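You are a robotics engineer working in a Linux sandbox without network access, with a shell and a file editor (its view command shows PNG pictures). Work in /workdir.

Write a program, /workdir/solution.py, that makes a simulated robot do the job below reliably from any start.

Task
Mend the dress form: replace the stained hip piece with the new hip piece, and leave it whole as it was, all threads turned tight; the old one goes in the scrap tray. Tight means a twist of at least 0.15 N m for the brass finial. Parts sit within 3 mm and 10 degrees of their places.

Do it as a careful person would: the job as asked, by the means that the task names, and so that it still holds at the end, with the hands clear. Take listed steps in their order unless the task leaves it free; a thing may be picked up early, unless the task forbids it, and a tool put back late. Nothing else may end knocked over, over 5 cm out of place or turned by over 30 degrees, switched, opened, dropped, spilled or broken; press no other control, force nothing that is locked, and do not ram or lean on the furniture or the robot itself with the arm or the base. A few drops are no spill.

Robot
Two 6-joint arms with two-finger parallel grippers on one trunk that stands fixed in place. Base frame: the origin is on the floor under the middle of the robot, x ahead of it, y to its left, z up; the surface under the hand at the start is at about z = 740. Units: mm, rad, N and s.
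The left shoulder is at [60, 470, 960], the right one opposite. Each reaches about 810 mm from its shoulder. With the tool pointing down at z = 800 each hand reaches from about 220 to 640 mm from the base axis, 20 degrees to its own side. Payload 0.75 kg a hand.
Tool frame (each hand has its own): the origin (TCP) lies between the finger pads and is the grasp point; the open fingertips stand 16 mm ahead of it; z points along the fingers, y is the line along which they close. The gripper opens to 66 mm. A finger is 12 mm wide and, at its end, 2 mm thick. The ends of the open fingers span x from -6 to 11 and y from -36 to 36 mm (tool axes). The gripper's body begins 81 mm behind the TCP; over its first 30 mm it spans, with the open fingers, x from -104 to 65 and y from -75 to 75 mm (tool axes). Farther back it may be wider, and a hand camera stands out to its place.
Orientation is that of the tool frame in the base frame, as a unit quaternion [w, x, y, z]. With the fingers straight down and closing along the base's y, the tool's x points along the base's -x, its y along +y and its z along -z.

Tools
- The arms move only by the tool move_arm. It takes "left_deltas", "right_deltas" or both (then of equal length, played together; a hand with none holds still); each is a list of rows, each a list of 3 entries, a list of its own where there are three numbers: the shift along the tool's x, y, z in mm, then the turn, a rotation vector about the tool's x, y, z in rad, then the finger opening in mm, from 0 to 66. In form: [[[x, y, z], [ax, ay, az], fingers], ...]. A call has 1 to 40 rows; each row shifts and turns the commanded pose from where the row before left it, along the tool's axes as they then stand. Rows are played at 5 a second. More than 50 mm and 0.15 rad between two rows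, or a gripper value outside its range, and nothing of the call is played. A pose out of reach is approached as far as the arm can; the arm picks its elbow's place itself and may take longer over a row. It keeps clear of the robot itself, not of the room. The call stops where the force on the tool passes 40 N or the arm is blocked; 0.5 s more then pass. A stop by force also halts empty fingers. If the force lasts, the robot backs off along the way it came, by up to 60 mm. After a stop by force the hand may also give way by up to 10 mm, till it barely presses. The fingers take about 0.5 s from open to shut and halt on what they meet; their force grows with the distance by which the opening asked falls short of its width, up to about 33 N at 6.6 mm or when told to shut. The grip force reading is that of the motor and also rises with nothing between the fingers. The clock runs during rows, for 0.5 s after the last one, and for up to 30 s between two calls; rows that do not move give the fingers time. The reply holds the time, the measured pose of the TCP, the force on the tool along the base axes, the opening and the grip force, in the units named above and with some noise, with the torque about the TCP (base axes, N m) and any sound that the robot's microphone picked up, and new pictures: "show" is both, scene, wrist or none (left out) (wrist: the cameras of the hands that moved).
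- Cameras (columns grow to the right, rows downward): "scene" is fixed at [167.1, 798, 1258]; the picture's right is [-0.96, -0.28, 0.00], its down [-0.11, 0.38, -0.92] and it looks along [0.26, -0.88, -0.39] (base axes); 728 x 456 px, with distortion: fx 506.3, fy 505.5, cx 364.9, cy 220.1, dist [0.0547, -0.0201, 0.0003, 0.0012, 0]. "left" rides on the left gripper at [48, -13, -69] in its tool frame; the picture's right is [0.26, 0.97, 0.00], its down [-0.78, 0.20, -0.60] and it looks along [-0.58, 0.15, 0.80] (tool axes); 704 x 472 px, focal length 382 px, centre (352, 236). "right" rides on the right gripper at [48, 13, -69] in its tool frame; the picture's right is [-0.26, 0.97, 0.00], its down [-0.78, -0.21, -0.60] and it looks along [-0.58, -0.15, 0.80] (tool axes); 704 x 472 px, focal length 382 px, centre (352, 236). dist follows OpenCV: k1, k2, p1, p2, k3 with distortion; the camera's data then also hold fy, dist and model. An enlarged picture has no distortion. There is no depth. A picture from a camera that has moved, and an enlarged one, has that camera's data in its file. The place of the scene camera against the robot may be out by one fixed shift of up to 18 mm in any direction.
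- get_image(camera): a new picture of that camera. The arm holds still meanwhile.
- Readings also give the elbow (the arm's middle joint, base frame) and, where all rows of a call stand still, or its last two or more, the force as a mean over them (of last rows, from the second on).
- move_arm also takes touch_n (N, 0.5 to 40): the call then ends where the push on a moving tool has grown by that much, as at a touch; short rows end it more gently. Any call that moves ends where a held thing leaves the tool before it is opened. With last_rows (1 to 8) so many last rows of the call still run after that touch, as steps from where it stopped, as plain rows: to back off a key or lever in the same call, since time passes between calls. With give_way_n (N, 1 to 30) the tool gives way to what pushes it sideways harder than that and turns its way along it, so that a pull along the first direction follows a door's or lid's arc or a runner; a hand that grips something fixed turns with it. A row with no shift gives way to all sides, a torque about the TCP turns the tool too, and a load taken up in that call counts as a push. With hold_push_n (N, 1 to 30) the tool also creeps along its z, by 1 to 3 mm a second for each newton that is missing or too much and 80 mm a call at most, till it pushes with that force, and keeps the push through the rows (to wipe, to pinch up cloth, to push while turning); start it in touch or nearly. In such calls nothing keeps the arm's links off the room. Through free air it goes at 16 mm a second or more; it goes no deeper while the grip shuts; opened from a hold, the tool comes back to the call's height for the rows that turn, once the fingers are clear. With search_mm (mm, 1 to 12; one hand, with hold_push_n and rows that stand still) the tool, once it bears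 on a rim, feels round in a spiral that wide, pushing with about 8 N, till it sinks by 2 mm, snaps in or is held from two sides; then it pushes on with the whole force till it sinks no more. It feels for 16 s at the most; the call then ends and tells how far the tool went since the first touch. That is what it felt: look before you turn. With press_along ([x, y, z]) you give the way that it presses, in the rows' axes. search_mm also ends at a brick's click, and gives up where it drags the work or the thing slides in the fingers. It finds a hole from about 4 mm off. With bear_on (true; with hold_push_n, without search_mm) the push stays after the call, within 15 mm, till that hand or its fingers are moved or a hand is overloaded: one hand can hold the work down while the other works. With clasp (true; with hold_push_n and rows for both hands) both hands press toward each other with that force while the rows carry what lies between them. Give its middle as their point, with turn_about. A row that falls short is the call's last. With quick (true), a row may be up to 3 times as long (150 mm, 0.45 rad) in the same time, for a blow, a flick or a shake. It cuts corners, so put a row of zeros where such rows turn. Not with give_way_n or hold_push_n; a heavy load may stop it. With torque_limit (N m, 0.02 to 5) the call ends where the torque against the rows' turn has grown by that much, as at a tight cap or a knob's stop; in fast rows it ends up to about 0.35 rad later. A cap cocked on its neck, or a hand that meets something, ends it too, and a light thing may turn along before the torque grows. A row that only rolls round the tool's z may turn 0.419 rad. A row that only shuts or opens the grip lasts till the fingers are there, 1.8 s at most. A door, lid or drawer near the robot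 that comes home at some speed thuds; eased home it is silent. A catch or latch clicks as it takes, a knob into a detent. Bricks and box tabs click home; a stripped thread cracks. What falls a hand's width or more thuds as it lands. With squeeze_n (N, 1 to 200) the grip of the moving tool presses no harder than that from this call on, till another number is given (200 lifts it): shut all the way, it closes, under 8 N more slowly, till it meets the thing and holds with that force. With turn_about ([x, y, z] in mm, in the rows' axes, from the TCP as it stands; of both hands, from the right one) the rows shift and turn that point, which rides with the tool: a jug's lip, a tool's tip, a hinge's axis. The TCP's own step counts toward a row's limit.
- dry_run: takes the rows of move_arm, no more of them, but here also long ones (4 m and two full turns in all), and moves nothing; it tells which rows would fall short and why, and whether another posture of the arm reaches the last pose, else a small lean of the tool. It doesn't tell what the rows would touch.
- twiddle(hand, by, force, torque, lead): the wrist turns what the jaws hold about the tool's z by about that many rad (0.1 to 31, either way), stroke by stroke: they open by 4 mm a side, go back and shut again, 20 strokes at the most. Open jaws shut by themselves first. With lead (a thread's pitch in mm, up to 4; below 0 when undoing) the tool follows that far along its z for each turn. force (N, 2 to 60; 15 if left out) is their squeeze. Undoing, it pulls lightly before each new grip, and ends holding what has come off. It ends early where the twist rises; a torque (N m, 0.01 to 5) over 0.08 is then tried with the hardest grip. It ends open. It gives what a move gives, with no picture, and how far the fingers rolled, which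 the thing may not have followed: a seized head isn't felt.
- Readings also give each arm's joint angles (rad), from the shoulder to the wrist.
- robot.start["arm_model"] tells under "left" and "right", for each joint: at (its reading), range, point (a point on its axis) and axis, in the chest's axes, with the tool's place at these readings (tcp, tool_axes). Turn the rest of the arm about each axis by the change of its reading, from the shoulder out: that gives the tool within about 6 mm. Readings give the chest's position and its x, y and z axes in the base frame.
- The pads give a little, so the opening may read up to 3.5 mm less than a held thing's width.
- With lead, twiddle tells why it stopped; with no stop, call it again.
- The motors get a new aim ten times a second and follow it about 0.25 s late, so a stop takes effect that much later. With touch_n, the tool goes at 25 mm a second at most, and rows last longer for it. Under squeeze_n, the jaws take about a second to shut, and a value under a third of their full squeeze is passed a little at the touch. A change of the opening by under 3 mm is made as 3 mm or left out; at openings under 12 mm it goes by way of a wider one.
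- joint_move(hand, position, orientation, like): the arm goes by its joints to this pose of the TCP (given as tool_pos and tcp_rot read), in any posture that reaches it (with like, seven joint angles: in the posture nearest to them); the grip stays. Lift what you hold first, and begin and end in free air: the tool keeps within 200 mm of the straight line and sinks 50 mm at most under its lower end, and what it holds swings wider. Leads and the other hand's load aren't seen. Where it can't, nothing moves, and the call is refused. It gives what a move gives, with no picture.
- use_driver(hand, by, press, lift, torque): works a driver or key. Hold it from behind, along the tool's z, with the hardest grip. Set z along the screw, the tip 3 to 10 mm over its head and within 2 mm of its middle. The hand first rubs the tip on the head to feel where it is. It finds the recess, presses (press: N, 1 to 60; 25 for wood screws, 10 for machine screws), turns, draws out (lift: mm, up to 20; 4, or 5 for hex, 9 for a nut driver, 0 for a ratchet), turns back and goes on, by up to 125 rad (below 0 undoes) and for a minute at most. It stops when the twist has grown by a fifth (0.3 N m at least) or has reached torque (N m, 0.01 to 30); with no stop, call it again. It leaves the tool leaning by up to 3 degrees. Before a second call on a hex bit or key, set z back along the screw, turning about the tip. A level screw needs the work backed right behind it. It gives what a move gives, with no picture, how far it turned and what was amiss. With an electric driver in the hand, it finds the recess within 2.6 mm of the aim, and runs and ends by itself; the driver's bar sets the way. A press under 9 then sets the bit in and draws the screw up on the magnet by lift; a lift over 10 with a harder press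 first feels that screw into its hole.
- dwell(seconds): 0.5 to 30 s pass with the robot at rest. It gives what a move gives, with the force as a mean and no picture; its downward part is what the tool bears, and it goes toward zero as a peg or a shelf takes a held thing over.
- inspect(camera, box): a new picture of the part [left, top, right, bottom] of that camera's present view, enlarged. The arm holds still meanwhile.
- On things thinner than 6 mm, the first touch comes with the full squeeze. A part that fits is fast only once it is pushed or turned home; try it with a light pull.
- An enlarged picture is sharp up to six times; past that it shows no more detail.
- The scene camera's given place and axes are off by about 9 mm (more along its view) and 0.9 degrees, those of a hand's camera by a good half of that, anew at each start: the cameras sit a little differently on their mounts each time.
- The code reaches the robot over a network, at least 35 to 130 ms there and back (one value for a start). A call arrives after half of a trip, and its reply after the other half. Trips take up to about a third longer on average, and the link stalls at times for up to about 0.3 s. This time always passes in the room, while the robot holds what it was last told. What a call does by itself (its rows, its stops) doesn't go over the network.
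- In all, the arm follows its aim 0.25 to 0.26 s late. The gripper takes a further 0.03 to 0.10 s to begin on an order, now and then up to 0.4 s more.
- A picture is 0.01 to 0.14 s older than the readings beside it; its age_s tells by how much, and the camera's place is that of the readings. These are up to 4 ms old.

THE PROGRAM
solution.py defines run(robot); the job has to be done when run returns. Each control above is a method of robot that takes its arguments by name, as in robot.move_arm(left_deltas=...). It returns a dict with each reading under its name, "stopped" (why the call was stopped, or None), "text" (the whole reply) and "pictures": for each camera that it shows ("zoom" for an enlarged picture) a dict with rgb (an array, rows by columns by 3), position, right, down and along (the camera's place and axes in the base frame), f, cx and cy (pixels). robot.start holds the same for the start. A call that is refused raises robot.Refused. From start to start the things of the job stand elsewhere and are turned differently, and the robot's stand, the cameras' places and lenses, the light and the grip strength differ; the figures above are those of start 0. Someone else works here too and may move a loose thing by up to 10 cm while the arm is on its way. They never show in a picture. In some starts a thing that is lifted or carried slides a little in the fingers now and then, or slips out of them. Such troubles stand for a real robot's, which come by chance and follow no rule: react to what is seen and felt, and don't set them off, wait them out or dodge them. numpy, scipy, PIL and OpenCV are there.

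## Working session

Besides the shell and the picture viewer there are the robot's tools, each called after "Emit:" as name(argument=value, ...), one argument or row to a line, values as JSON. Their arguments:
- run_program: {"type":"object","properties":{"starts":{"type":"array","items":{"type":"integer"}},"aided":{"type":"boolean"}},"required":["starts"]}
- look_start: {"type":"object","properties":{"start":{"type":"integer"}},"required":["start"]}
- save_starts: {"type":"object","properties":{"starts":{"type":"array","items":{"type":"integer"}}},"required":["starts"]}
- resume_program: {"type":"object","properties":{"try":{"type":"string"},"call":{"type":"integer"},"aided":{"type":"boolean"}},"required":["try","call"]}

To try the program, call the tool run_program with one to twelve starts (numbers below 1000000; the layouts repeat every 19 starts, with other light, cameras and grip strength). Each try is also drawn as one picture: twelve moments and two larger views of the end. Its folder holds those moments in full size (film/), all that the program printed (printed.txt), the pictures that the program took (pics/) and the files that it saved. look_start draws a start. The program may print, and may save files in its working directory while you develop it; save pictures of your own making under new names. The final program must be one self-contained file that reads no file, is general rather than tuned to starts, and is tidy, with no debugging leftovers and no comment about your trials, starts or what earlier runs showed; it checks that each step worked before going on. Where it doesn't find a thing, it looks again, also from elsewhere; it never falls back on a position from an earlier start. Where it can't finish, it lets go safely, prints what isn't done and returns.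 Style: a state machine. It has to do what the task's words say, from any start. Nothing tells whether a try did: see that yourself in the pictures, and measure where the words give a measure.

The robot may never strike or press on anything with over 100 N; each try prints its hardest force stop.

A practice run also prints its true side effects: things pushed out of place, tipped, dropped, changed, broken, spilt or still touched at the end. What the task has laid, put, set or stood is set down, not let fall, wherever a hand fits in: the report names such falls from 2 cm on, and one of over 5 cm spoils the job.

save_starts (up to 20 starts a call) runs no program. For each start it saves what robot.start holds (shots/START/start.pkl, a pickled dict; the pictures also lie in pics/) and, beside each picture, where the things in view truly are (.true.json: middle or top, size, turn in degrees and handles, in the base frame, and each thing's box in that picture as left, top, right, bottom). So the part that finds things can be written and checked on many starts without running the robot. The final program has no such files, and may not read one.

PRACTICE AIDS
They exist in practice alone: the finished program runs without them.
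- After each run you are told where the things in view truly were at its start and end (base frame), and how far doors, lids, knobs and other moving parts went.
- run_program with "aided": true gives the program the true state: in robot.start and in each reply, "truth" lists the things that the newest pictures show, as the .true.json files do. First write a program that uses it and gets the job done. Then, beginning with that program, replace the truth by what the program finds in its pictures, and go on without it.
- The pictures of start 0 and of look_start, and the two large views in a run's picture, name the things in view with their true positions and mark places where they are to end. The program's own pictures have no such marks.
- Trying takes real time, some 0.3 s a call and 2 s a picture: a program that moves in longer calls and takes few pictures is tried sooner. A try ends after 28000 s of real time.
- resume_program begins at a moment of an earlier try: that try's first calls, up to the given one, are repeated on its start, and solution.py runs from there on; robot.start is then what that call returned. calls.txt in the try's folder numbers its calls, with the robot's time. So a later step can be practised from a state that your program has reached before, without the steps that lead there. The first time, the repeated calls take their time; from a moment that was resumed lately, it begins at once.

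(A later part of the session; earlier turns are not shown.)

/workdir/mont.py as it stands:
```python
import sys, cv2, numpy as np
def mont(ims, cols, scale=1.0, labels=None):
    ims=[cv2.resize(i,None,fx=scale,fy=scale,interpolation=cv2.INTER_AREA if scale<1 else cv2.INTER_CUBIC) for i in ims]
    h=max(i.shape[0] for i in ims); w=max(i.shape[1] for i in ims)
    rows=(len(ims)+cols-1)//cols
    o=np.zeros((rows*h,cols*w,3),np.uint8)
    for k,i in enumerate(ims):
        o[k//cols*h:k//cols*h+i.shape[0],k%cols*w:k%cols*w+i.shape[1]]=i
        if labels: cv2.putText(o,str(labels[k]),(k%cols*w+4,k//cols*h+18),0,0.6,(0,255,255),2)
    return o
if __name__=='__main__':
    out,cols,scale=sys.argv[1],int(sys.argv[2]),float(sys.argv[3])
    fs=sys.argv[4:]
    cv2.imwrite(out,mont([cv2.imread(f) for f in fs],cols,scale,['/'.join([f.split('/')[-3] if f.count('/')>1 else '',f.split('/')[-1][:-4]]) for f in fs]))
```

View /workdir/v/sc_a.jpg

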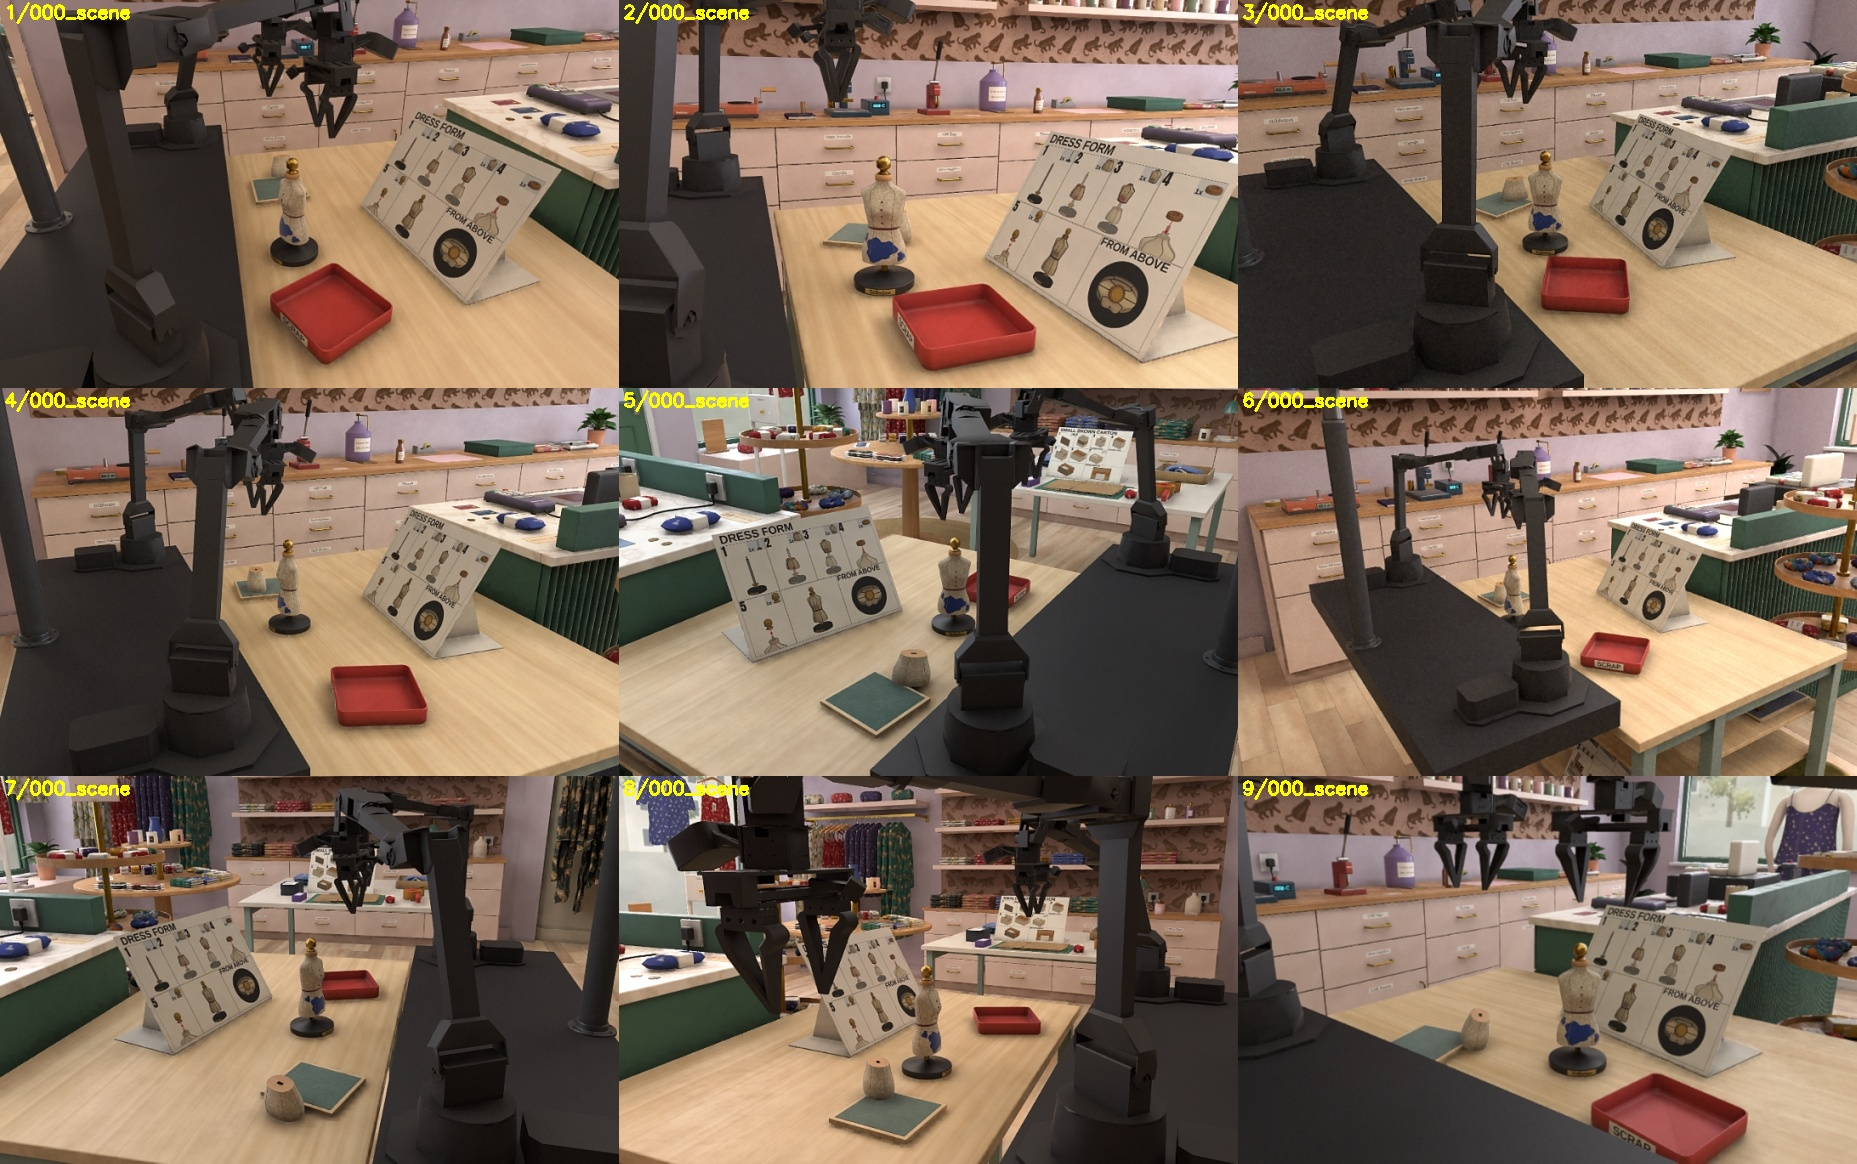

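View /workdir/v/sc_b.jpg

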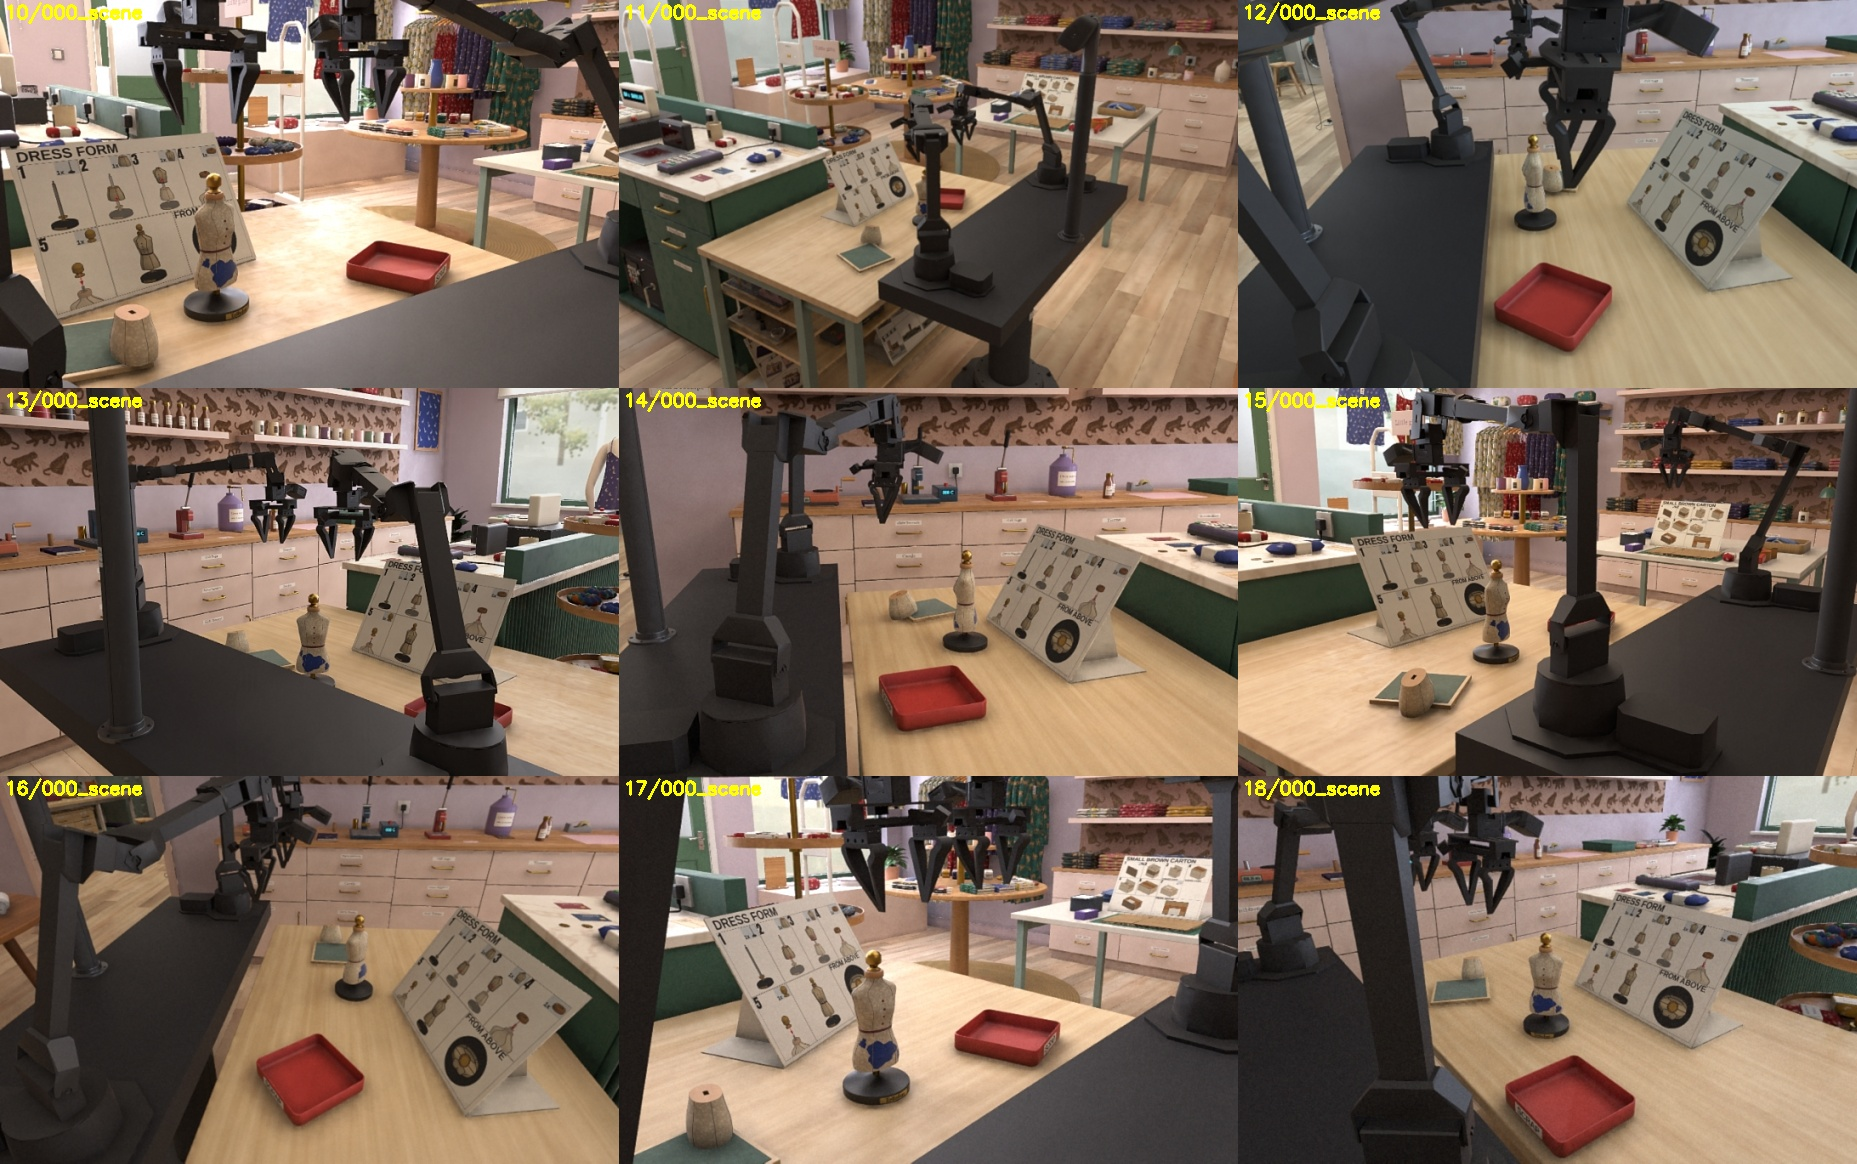

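```bash
cd /workdir; python3 mont.py v/w_a.jpg 4 0.6 $(for i in 1 2 3 5 8 9 12 15; do echo shots/$i/pics/000_left.png shots/$i/pics/000_right.png; done)
python3 - <<'E'
import json,numpy as np
for i in range(19):
    d={}
    for c in ('scene','left','right'):
        for x in json.load(open(f'/workdir/shots/{i}/pics/000_{c}.true.json'))['things']: d[x['name']]=x
    f=lambda n:(d[n].get('centre',d[n].get('top')),d[n]['yaw'],d[n].get('tilt')) if n in d else None
    print(i,'stand',f('dress form stand'),'new',f('new hip piece'),'board',f('spare part board'),'tray',f('form scrap'),'leaf',f('dress form leaflet'), [k for k in d if k not in ('dress form stand','new hip piece','spare part board','form scrap','dress form leaflet','bust piece','oak neck ring','brass finial','stained hip piece','scrap tray')])
E
```

```text
0 stand ([465.0, 86.0, 851.0], -110.0, 0) new ([253.0, 279.0, 783.0], -70.0, 0) board ([293.0, 277.0, 746.0], -68.0, 0) tray ([357.0, -320.0, 744.0], -91.0, None) leaf None []
1 stand ([308.0, -106.0, 851.0], -68.0, 0) new ([354.0, 313.0, 777.0], 20.0, 13) board ([325.0, 213.0, 746.0], -89.0, 0) tray ([336.0, -313.0, 744.0], -65.0, None) leaf ([660.0, -128.0, 873.0], -81.0, 0) []
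2 stand ([367.0, 1.0, 851.0], -23.0, 0) new ([450.0, 221.0, 783.0], 129.0, 0) board ([395.0, 268.0, 746.0], -121.0, 0) tray ([430.0, -207.0, 744.0], -90.0, None) leaf None []
3 stand ([428.0, -58.0, 851.0], -35.0, 0) new ([502.0, 256.0, 783.0], -180.0, 0) board ([443.0, 246.0, 746.0], -71.0, 0) tray ([393.0, -287.0, 744.0], -125.0, None) leaf None []
4 stand ([379.0, 38.0, 851.0], -90.0, 0) new ([372.0, 314.0, 783.0], -94.0, 0) board ([392.0, 321.0, 746.0], -97.0, 0) tray ([418.0, -364.0, 744.0], -109.0, None) leaf None []
5 stand ([395.0, 8.0, 851.0], -141.0, 0) new ([337.0, 273.0, 777.0], -130.0, 10) board ([354.0, 376.0, 746.0], -97.0, 0) tray ([406.0, -232.0, 744.0], -89.0, None) leaf None []
6 stand ([292.0, 72.0, 851.0], -96.0, 0) new ([350.0, 273.0, 783.0], 51.0, 0) board ([384.0, 303.0, 746.0], -85.0, 0) tray ([414.0, -304.0, 744.0], -52.0, None) leaf None []
7 stand ([406.0, -79.0, 851.0], -112.0, 0) new ([370.0, 302.0, 776.0], 155.0, 12) board ([333.0, 205.0, 746.0], -107.0, 0) tray ([372.0, -385.0, 744.0], -70.0, None) leaf None []
8 stand ([477.0, 82.0, 851.0], -91.0, 0) new ([505.0, 249.0, 783.0], 137.0, 0) board None tray ([411.0, -316.0, 744.0], -65.0, None) leaf None []
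9 stand ([467.0, 98.0, 851.0], -46.0, 0) new ([408.0, 313.0, 780.0], 47.0, 18) board ([339.0, 386.0, 746.0], -77.0, 0) tray ([372.0, -131.0, 744.0], -100.0, None) leaf None []
10 stand ([475.0, 115.0, 851.0], -72.0, 0) new ([388.0, 283.0, 783.0], 11.0, 0) board ([447.0, 321.0, 746.0], -104.0, 0) tray ([414.0, -263.0, 744.0], -64.0, None) leaf None []
11 stand ([398.0, 25.0, 851.0], -131.0, 0) new ([469.0, 287.0, 778.0], 22.0, 19) board ([411.0, 393.0, 746.0], -107.0, 0) tray ([444.0, -201.0, 744.0], -64.0, None) leaf None []
12 stand ([294.0, 181.0, 851.0], -86.0, 0) new ([355.0, 376.0, 783.0], 111.0, 0) board ([373.0, 439.0, 746.0], -108.0, 0) tray ([310.0, -179.0, 744.0], -127.0, None) leaf None []
13 stand ([304.0, 55.0, 851.0], -41.0, 0) new ([320.0, 382.0, 777.0], -164.0, 12) board ([313.0, 278.0, 746.0], -110.0, 0) tray ([394.0, -291.0, 744.0], -91.0, None) leaf None []
14 stand ([479.0, 67.0, 851.0], -112.0, 0) new ([349.0, 294.0, 781.0], 16.0, 17) board ([426.0, 337.0, 746.0], -71.0, 0) tray ([341.0, -214.0, 744.0], -82.0, None) leaf None []
15 stand ([482.0, 145.0, 851.0], -81.0, 0) new ([418.0, 456.0, 781.0], -70.0, 16) board ([471.0, 388.0, 746.0], -63.0, 0) tray ([438.0, -192.0, 744.0], -71.0, None) leaf None []
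16 stand ([502.0, 101.0, 851.0], -124.0, 0) new ([429.0, 426.0, 777.0], -5.0, 15) board ([447.0, 329.0, 746.0], -91.0, 0) tray ([396.0, -251.0, 744.0], -52.0, None) leaf None []
17 stand ([453.0, -52.0, 851.0], -98.0, 0) new ([513.0, 203.0, 783.0], -14.0, 0) board ([467.0, 247.0, 746.0], -88.0, 0) tray ([398.0, -360.0, 744.0], -76.0, None) leaf None []
18 stand ([500.0, -94.0, 851.0], -49.0, 0) new ([503.0, 287.0, 778.0], 31.0, 12) board ([428.0, 217.0, 746.0], -117.0, 0) tray ([358.0, -342.0, 744.0], -92.0, None) leaf None []
```

View /workdir/v/w_a.jpg

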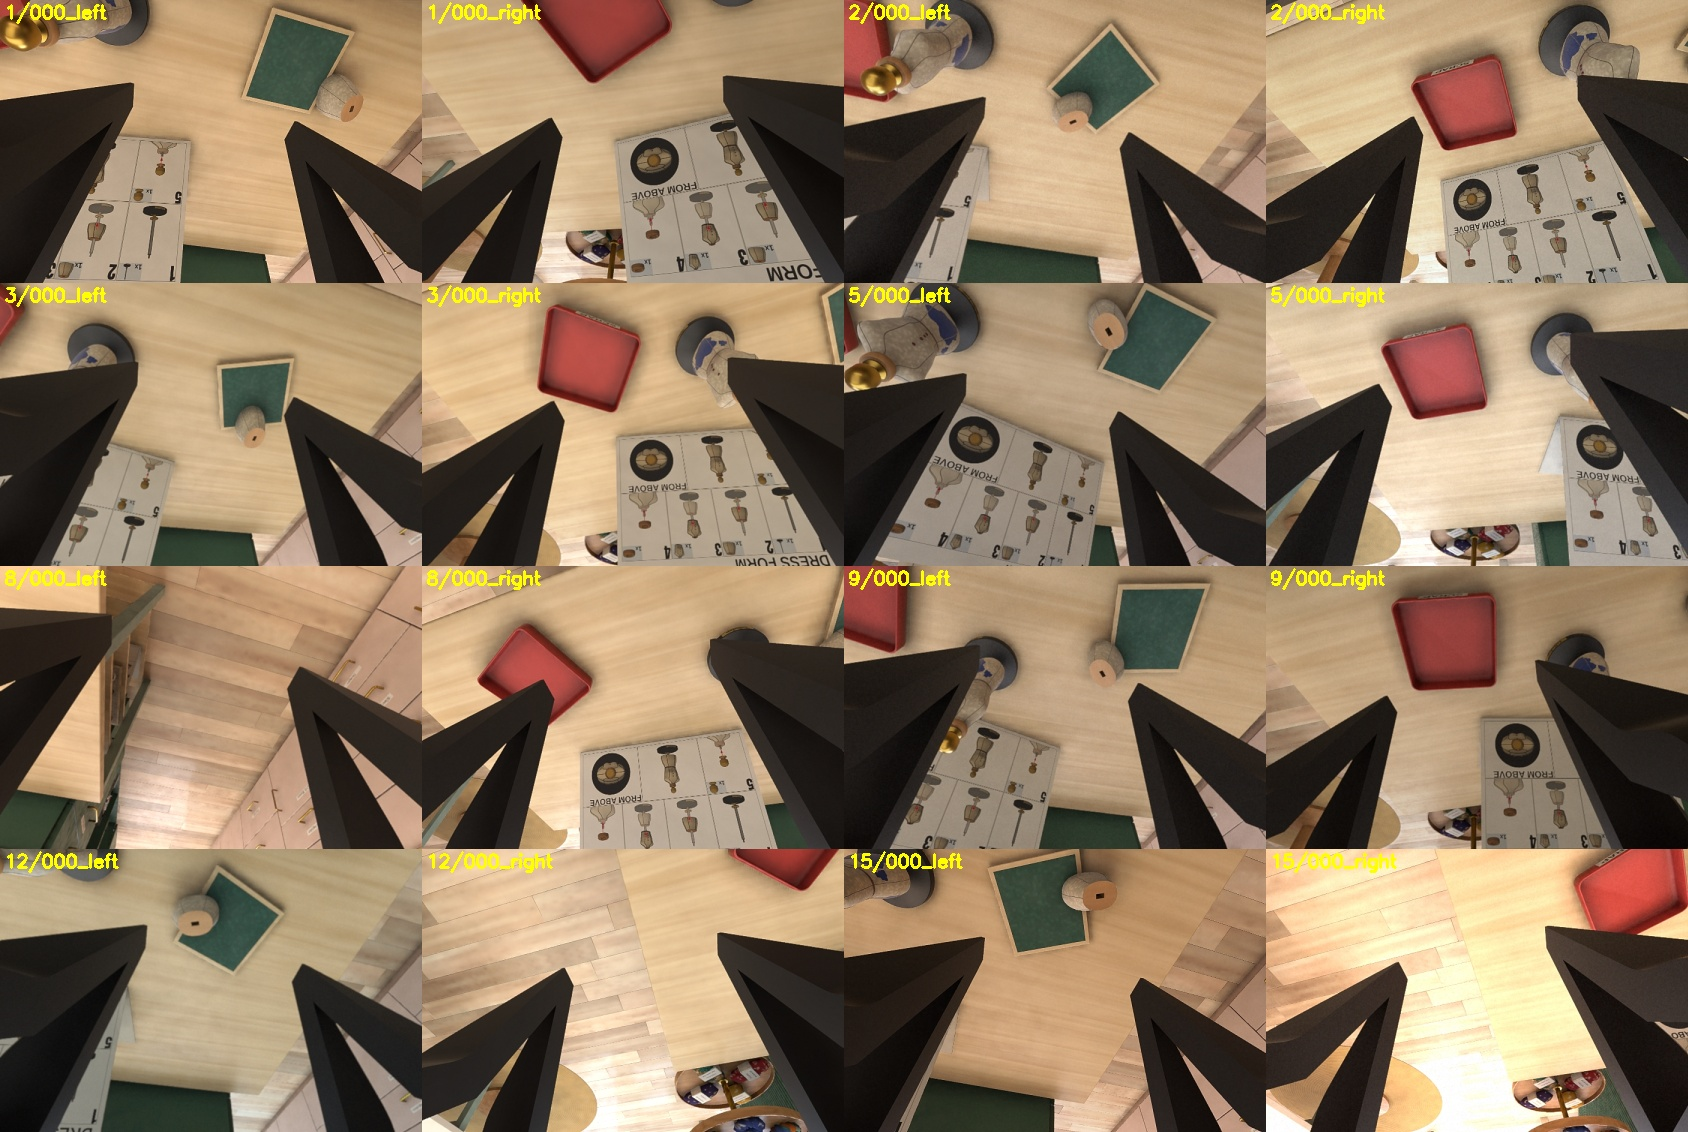

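```bash
cd /workdir; cat > solution.py <<'E'
import numpy as np, pickle, os, sys
from scipy.spatial.transform import Rotation as Rot
def q2R(q): return Rot.from_quat([q[1],q[2],q[3],q[0]]).as_matrix()
def down(yaw,pitch=0):
    R=np.array([[-1,0,0],[0,1,0],[0,0,-1.]])
    return Rot.from_euler('z',yaw,degrees=True).as_matrix()@R@Rot.from_euler('y',pitch,degrees=True).as_matrix()
LOG=[]
def rows(p0,R0,p1,R1,op,step=30,ang=0.12):
    rv=Rot.from_matrix(R0.T@R1).as_rotvec()
    n=int(max(1,np.ceil(np.linalg.norm(p1-p0)/step),np.ceil(np.linalg.norm(rv)/ang)))
    out=[];R=R0
    for i in range(n):
        out.append([list(map(float,R.T@((p1-p0)/n))),list(map(float,rv/n)),op]); R=R@Rot.from_rotvec(rv/n).as_matrix()
    return out
def run(robot):
    print(os.getcwd(), sys.version, [m for m in dir(robot) if not m.startswith('_')])
    s=robot.start
    print(s.keys()); print(s.get('truth'))
    cmd={h:(np.array(s[h+'_tool_pos']),q2R(s[h+'_tcp_rot'])) for h in ('left','right')}
    def go(h,p,R,op=66,show='wrist',**k):
        p=np.array(p,float)
        r=robot.move_arm(**{h+'_deltas':rows(*cmd[h],p,R,op)},show=show,**k); cmd[h]=(p,R)
        print(h,'cmd',p,'got',r[h+'_tool_pos'],np.degrees(Rot.from_matrix(q2R(r[h+'_tcp_rot'])@R.T).as_rotvec()).round(1),r['stopped'],r[h+'_force'],r['time_s'])
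        LOG.append(r); return r
    r=robot.inspect(camera='scene',box=[60,140,300,400]); print(r['text']); print({k:v for k,v in r['pictures']['zoom'].items() if k!='rgb'},r['pictures']['zoom']['rgb'].shape)
    r=robot.inspect(camera='scene',box=[250,190,380,345])
    r=robot.inspect(camera='scene',box=[350,355,460,450])
    r=go('right',[300,-300,1100],down(0)); print(r['text']); print(r.get('truth'))
    r=go('left',[400,120,1100],down(0))
    r=robot.inspect(camera='left',box=[100,0,500,300])
    r=go('left',[465,86,1060],down(0))
    r=go('left',[465,86,1020],down(0))
    r=go('left',[465,86,1020],down(-20))
    r=go('left',[465,86,1020],down(-60))
    r=go('left',[465,86,1020],down(-110))
    r=go('left',[465,86,1060],down(-20))
    r=go('left',[300,279,1000],down(0))
    r=go('left',[253,279,900],down(0))
    r=go('left',[253,279,860],down(20))
    r=go('left',[253,279,860],down(20),op=30)
    r=go('left',[253,279,860],down(20),op=0)
    r=robot.dwell(seconds=1); print(r['text'])
    r=robot.get_image(camera='left'); print(r['text'])
    r=robot.dry_run(left_deltas=[[[0,0,-500],[0,0,0],66]]); print(r)
    pickle.dump(LOG,open('log.pkl','wb'))
E
```

```text
(no output)
```

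Emit:
run_program(
  starts=[0],
  aided=true,
)

```text
start 0: the program ran to its end; ended at 23 s after 20 calls; force stops 0; side effects: none; picture: runs/002_start0/film.png
truly, at the start (base frame, mm): dress form stand middle [465.0, 86.0, 851.0], turned -110.0 degrees; new hip piece middle [253.0, 279.0, 783.0], turned -70.0 degrees; bust piece middle [463.0, 86.0, 894.0], turned -110.0 degrees; oak neck ring middle [465.0, 86.0, 943.0], turned -110.0 degrees; brass finial middle [465.0, 86.0, 964.0], turned -110.0 degrees; stained hip piece middle [465.0, 86.0, 819.0], turned -110.0 degrees; form scrap top [357.0, -320.0, 744.0], turned -91.0 degrees; spare part board middle [293.0, 277.0, 746.0], turned -68.0 degrees; scrap tray middle [357.0, -320.0, 757.0], turned -91.0 degrees
truly, at the end (base frame, mm): dress form stand middle [465.0, 86.0, 851.0], turned -110.0 degrees; new hip piece middle [253.0, 279.0, 783.0], turned -70.0 degrees; bust piece middle [463.0, 86.0, 894.0], turned -110.0 degrees; oak neck ring middle [465.0, 86.0, 943.0], turned -110.0 degrees; brass finial middle [465.0, 86.0, 964.0], turned -110.0 degrees; stained hip piece middle [465.0, 86.0, 819.0], turned -110.0 degrees; form scrap top [357.0, -320.0, 744.0], turned -91.0 degrees; spare part board middle [293.0, 277.0, 746.0], turned -68.0 degrees; scrap tray middle [357.0, -320.0, 757.0], turned -91.0 degrees
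0.] got [206.9, 303.6, 891.1] [-0.5 -0.4 -0.1] None [0.2, -0.5, 0.5] 21.6
time_s: 23.1
left_tool_pos: [206.8, 303.6, 891.0]
left_tcp_rot: [0.003, -0.173, 0.985, -0.005]
left_force: [0.9, -1.2, 0.0]
left_mean force: [0.46, 0.02, 0.3]
left_wrist_torque: [-0.02, -0.02, -0.03]
left_opening: 0.0
left_grasp_force: 26.4
left_joint angles: [0.846, -0.276, 0.0, 2.466, 0.002, 0.939, 1.19]
left_elbow: [44.0, 487.9, 1265.0]
right_tool_pos: [299.0, -300.6, 1098.1]
right_tcp_rot: [-0.004, 0.002, 1.0, 0.003]
right_force: [0.5, 0.2, 0.9]
right_mean force: [1.06, 0.88, 0.76]
right_wrist_torque: [0.01, 0.02, -0.01]
right_opening: 66.0
right_grasp_force: 0.2
right_joint angles: [0.607, -0.211, 0.0, 1.676, 0.012, 1.682, 0.613]
right_elbow: [56.2, -473.2, 1266.1]
chest position: [-0.0, -0.2, 960.2]
chest axes: [[1.0, 0.0, 0.0], [0.0, 1.0, 0.0], [0.0, 0.0, 1.0]]
taken
{'stopped': None, 'text': 'left hand would fall short: row 1 (row 1: joint 5 at its end (1 is at the shoulder); short by 146.0 mm and 0.0 rad; no clear posture reaches the last pose from here)', 'left hand would fall short': 'row 1 (row 1: joint 5 at its end (1 is at the shoulder); short by 146.0 mm and 0.0 rad; no clear posture reaches the last pose from here)', 'truth': [{'name': 'dress form stand', 'centre': [465.0, 86.0, 851.0], 'size': [112.0, 112.0, 221.0], 'yaw': -110.0, 'tilt': 0, 'foot_top_z': [740.0, 961.0]}, {'name': 'new hip piece', 'centre': [253.0, 279.0, 783.0], 'size': [81.0, 56.0, 62.0], 'yaw': -70.0, 'tilt': 0, 'foot_top_z': [752.0, 814.0]}, {'name': 'bust piece', 'centre': [463.0, 86.0, 894.0], 'size': [74.0, 47.0, 88.0], 'yaw': -110.0, 'tilt': 0, 'foot_top_z': [850.0, 938.0]}, {'name': 'oak neck ring', 'centre': [465.0, 86.0, 943.0], 'size': [31.0, 31.0, 10.0], 'yaw': -110.0, 'tilt': 0, 'foot_top_z': [938.0,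 948.0]}, {'name': 'brass finial', 'centre': [465.0, 86.0, 964.0], 'size': [25.0, 25.0, 32.0], 'yaw': -110.0, 'tilt': 0, 'foot_top_z': [948.0, 980.0]}, {'name': 'stained hip piece', 'centre': [465.0, 86.0, 819.0], 'size': [81.0, 56.0, 62.0], 'yaw': -110.0, 'tilt': 0, 'foot_top_z': [788.0, 850.0]}, {'name': 'form scrap', 'top': [357.0, -320.0, 744.0], 'size': [164.0, 164.0], 'yaw': -91.0}, {'name': 'spare part board', 'centre': [293.0, 277.0, 746.0], 'size': [150.0, 160.0, 12.0], 'yaw': -68.0, 'tilt': 0, 'foot_top_z': [740.0, 752.0]}, {'name': 'scrap tray', 'centre': [357.0, -320.0, 757.0], 'size': [170.0, 170.0, 35.0], 'yaw': -91.0, 'tilt': 0, 'foot_top_z': [740.0, 775.0]}], 'pictures': {}}
```

```bash
cd /workdir; ls runs/002_start0 runs/002_start0/*/; cut -c1-260 runs/002_start0/printed.txt | grep -v '^right_\|^left_\|^chest' | head -40; cat runs/002_start0/calls.txt | cut -c1-200
```

```text
runs/002_start0:
calls.txt
film
film.png
log.pkl
pics
printed.txt
solution.py

runs/002_start0/film/:
00_0s.png
01_0s.png
02_5s.png
03_5s.png
04_11s.png
05_11s.png
06_17s.png
07_17s.png
08_23s.png
09_23s.png
10_23s.png
11_23s.png

runs/002_start0/pics/:
000_left.json
000_left.png
000_right.json
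000_right.png
000_scene.json
000_scene.png
001_zoom.json
001_zoom.png
002_zoom.json
002_zoom.png
003_zoom.json
003_zoom.png
004_right.json
004_right.png
005_left.json
005_left.png
006_zoom.json
006_zoom.png
007_left.json
007_left.png
009_left.json
009_left.png
010_left.json
010_left.png
011_left.json
011_left.png
012_left.json
012_left.png
014_left.json
014_left.png
015_left.json
015_left.png
017_left.json
017_left.png
018_left.json
018_left.png
019_left.json
019_left.png
020_left.json
020_left.png
023_left.json
023_left.png
/workdir/runs/002_start0 3.13.15 (main, Aug  5 2026, 12:25:43) [GCC 15.3.0] ['Refused', 'start']
dict_keys(['stopped', 'text', 'time_s', 'left_tool_pos', 'left_tcp_rot', 'left_force', 'left_wrist_torque', 'left_opening', 'left_grasp_force', 'left_joint angles', 'left_elbow', 'right_tool_pos', 'right_tcp_rot', 'right_force', 'right_wrist_torque', 'right_op
[{'name': 'dress form stand', 'centre': [465.0, 86.0, 851.0], 'size': [112.0, 112.0, 221.0], 'yaw': -110.0, 'tilt': 0, 'foot_top_z': [740.0, 961.0]}, {'name': 'new hip piece', 'centre': [253.0, 279.0, 783.0], 'size': [81.0, 56.0, 62.0], 'yaw': -70.0, 'tilt': 0
1.75 times; it has an f, cx and cy of its own
{'position': array([ 167.1,  798. , 1258. ]), 'right': array([-0.9596, -0.2814,  0.    ]), 'down': array([-0.11  ,  0.375 , -0.9205]), 'along': array([ 0.259 , -0.8833, -0.3908]), 'f': 886.5, 'cx': 664.0, 'cy': 140.2, 'age_s': 0.07} (453, 728, 3)
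right cmd [ 300. -300. 1100.] got [300.2, -299.7, 1098.8] [ 0.3  0.3 -0.3] None [1.7, 0.9, 1.3] 2.6
time_s: 2.6
right joints allow a turn about the tool's z of: [2.443, -3.665]
[{'name': 'dress form stand', 'centre': [465.0, 86.0, 851.0], 'size': [112.0, 112.0, 221.0], 'yaw': -110.0, 'tilt': 0, 'foot_top_z': [740.0, 961.0]}, {'name': 'new hip piece', 'centre': [253.0, 279.0, 783.0], 'size': [81.0, 56.0, 62.0], 'yaw': -70.0, 'tilt': 0
left cmd [ 400.  120. 1100.] got [396.8, 118.3, 1100.5] [ 0.5  0.2 -0.3] None [-3.5, 2.9, -3.0] 4.1
left cmd [ 465.   86. 1060.] got [415.7, 109.1, 1088.2] [ 0.5  0.3 -0.3] None [-2.0, 2.1, 0.1] 5.0
left cmd [ 465.   86. 1020.] got [418.2, 106.5, 1041.8] [ 0.6  0.3 -0.3] None [3.7, -4.4, 1.4] 6.0
left cmd [ 465.   86. 1020.] got [417.7, 107.1, 1039.2] [0.9 0.7 0.2] None [2.9, -3.3, 1.9] 7.3
left cmd [ 465.   86. 1020.] got [417.8, 107.4, 1039.4] [ 0.8  0.6 -0. ] None [3.1, -2.8, 2.0] 9.1
left cmd [ 465.   86. 1020.] got [417.9, 107.6, 1039.6] [0.8 0.7 0.2] None [3.8, -3.5, 2.4] 11.3
left cmd [ 465.   86. 1060.] got [415.4, 109.6, 1089.5] [ 0.1  0.3 -0.7] None [-2.1, 2.4, -1.0] 14.7
left cmd [ 300.  279. 1000.] got [252.8, 302.3, 1029.1] [-0.1  0.1 -0.7] None [1.3, -2.1, 0.7] 17.1
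left cmd [253. 279. 900.] got [208.1, 304.1, 932.7] [-0.6 -0.3  0. ] None [1.6, -0.4, -0.2] 18.5
left cmd [253. 279. 860.] got [207.7, 302.8, 892.8] [-0.7 -0.6 -0.7] None [0.5, -0.2, 1.0] 19.6
left cmd [253. 279. 860.] got [207.3, 303.2, 891.5] [-0.6 -0.5 -0.3] None [-0.1, 0.5, 1.2] 20.6
left cmd [253. 279. 860.] got [206.9, 303.6, 891.1] [-0.5 -0.4 -0.1] None [0.2, -0.5, 0.5] 21.6
time_s: 23.1
taken
{'stopped': None, 'text': 'left hand would fall short: row 1 (row 1: joint 5 at its end (1 is at the shoulder); short by 146.0 mm and 0.0 rad; no clear posture reaches the last pose from here)', 'left hand would fall short': 'row 1 (row 1: joint 5 at its end (
1 0.1 s inspect
2 0.1 s inspect
3 0.2 s inspect
4 2.6 s move_arm
5 4.1 s move_arm
6 4.2 s inspect
7 5.0 s move_arm
8 6.0 s move_arm
9 7.3 s move_arm
10 9.1 s move_arm
11 11.3 s move_arm
12 14.7 s move_arm
13 17.1 s move_arm
14 18.5 s move_arm
15 19.6 s move_arm
16 20.6 s move_arm
17 21.6 s move_arm
18 23.1 s dwell
19 23.2 s get_image
20 23.3 s dry_run
```

```bash
cd /workdir; P=runs/002_start0/pics; python3 mont.py v/a.jpg 2 1.3 $P/001_zoom.png $P/002_zoom.png $P/003_zoom.png $P/006_zoom.png; python3 mont.py v/b.jpg 3 0.9 $P/{005,007,009,010,011,012,017,019,020}_left.png; python3 -c "
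import pickle
L=pickle.load(open('runs/002_start0/log.pkl','rb'))
print(L[2]['text']); print(L[3]['text']); print(L[1]['text'][-300:])"
```

```text
time_s: 5.0
left_tool_pos: [415.7, 109.1, 1088.2]
left_tcp_rot: [-0.003, 0.003, 1.0, 0.004]
left_force: [-2.0, 2.1, 0.1]
left_wrist_torque: [-0.08, 0.02, 0.0]
left_opening: 66.0
left_grasp_force: 0.0
left_joint angles: [0.794, 0.759, 0.0, 0.284, -0.002, 2.11, 0.787]
left_elbow: [235.0, 292.2, 1137.1]
left hand out of reach, approached as far as the arm can: row 1 (row 1: joint 5 at its end (1 is at the shoulder); short by 5.0 mm and 0.0 rad)
right_tool_pos: [299.7, -300.0, 1098.6]
right_tcp_rot: [-0.004, 0.002, 1.0, 0.003]
right_force: [1.3, 1.5, 0.9]
right_wrist_torque: [-0.03, 0.0, -0.04]
right_opening: 66.0
right_grasp_force: 0.0
right_joint angles: [0.609, -0.208, 0.0, 1.67, 0.01, 1.682, 0.614]
right_elbow: [56.9, -472.0, 1266.0]
left joints allow a turn about the tool's z of: [3.84, -2.269]
chest position: [-0.0, -0.2, 960.2]
chest axes: [[1.0, 0.0, 0.0], [0.0, 1.0, 0.0], [0.0, 0.0, 1.0]]
time_s: 6.0
left_tool_pos: [418.2, 106.5, 1041.8]
left_tcp_rot: [-0.003, 0.003, 1.0, 0.005]
left_force: [3.7, -4.4, 1.4]
left_wrist_torque: [-0.02, 0.02, 0.01]
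left_opening: 66.0
left_grasp_force: 0.0
left_joint angles: [0.794, 0.613, 0.0, 0.721, -0.002, 1.822, 0.787]
left_elbow: [215.0, 311.9, 1170.9]
right_tool_pos: [299.7, -299.9, 1098.6]
right_tcp_rot: [-0.004, 0.002, 1.0, 0.003]
right_force: [1.8, 1.8, 1.5]
right_wrist_torque: [-0.05, 0.02, -0.04]
right_opening: 66.0
right_grasp_force: 0.1
right_joint angles: [0.609, -0.208, 0.0, 1.67, 0.01, 1.682, 0.614]
right_elbow: [56.9, -472.0, 1266.0]
left joints allow a turn about the tool's z of: [3.84, -2.269]
chest position: [-0.0, -0.2, 960.2]
chest axes: [[1.0, 0.0, 0.0], [0.0, 1.0, 0.0], [0.0, 0.0, 1.0]]
ening: 66.0
right_grasp_force: 0.0
right_joint angles: [0.609, -0.208, 0.0, 1.67, 0.01, 1.682, 0.614]
right_elbow: [56.9, -472.0, 1266.0]
left joints allow a turn about the tool's z of: [3.84, -2.269]
chest position: [-0.0, -0.2, 960.2]
chest axes: [[1.0, 0.0, 0.0], [0.0, 1.0, 0.0], [0.0, 0.0, 1.0]]
```

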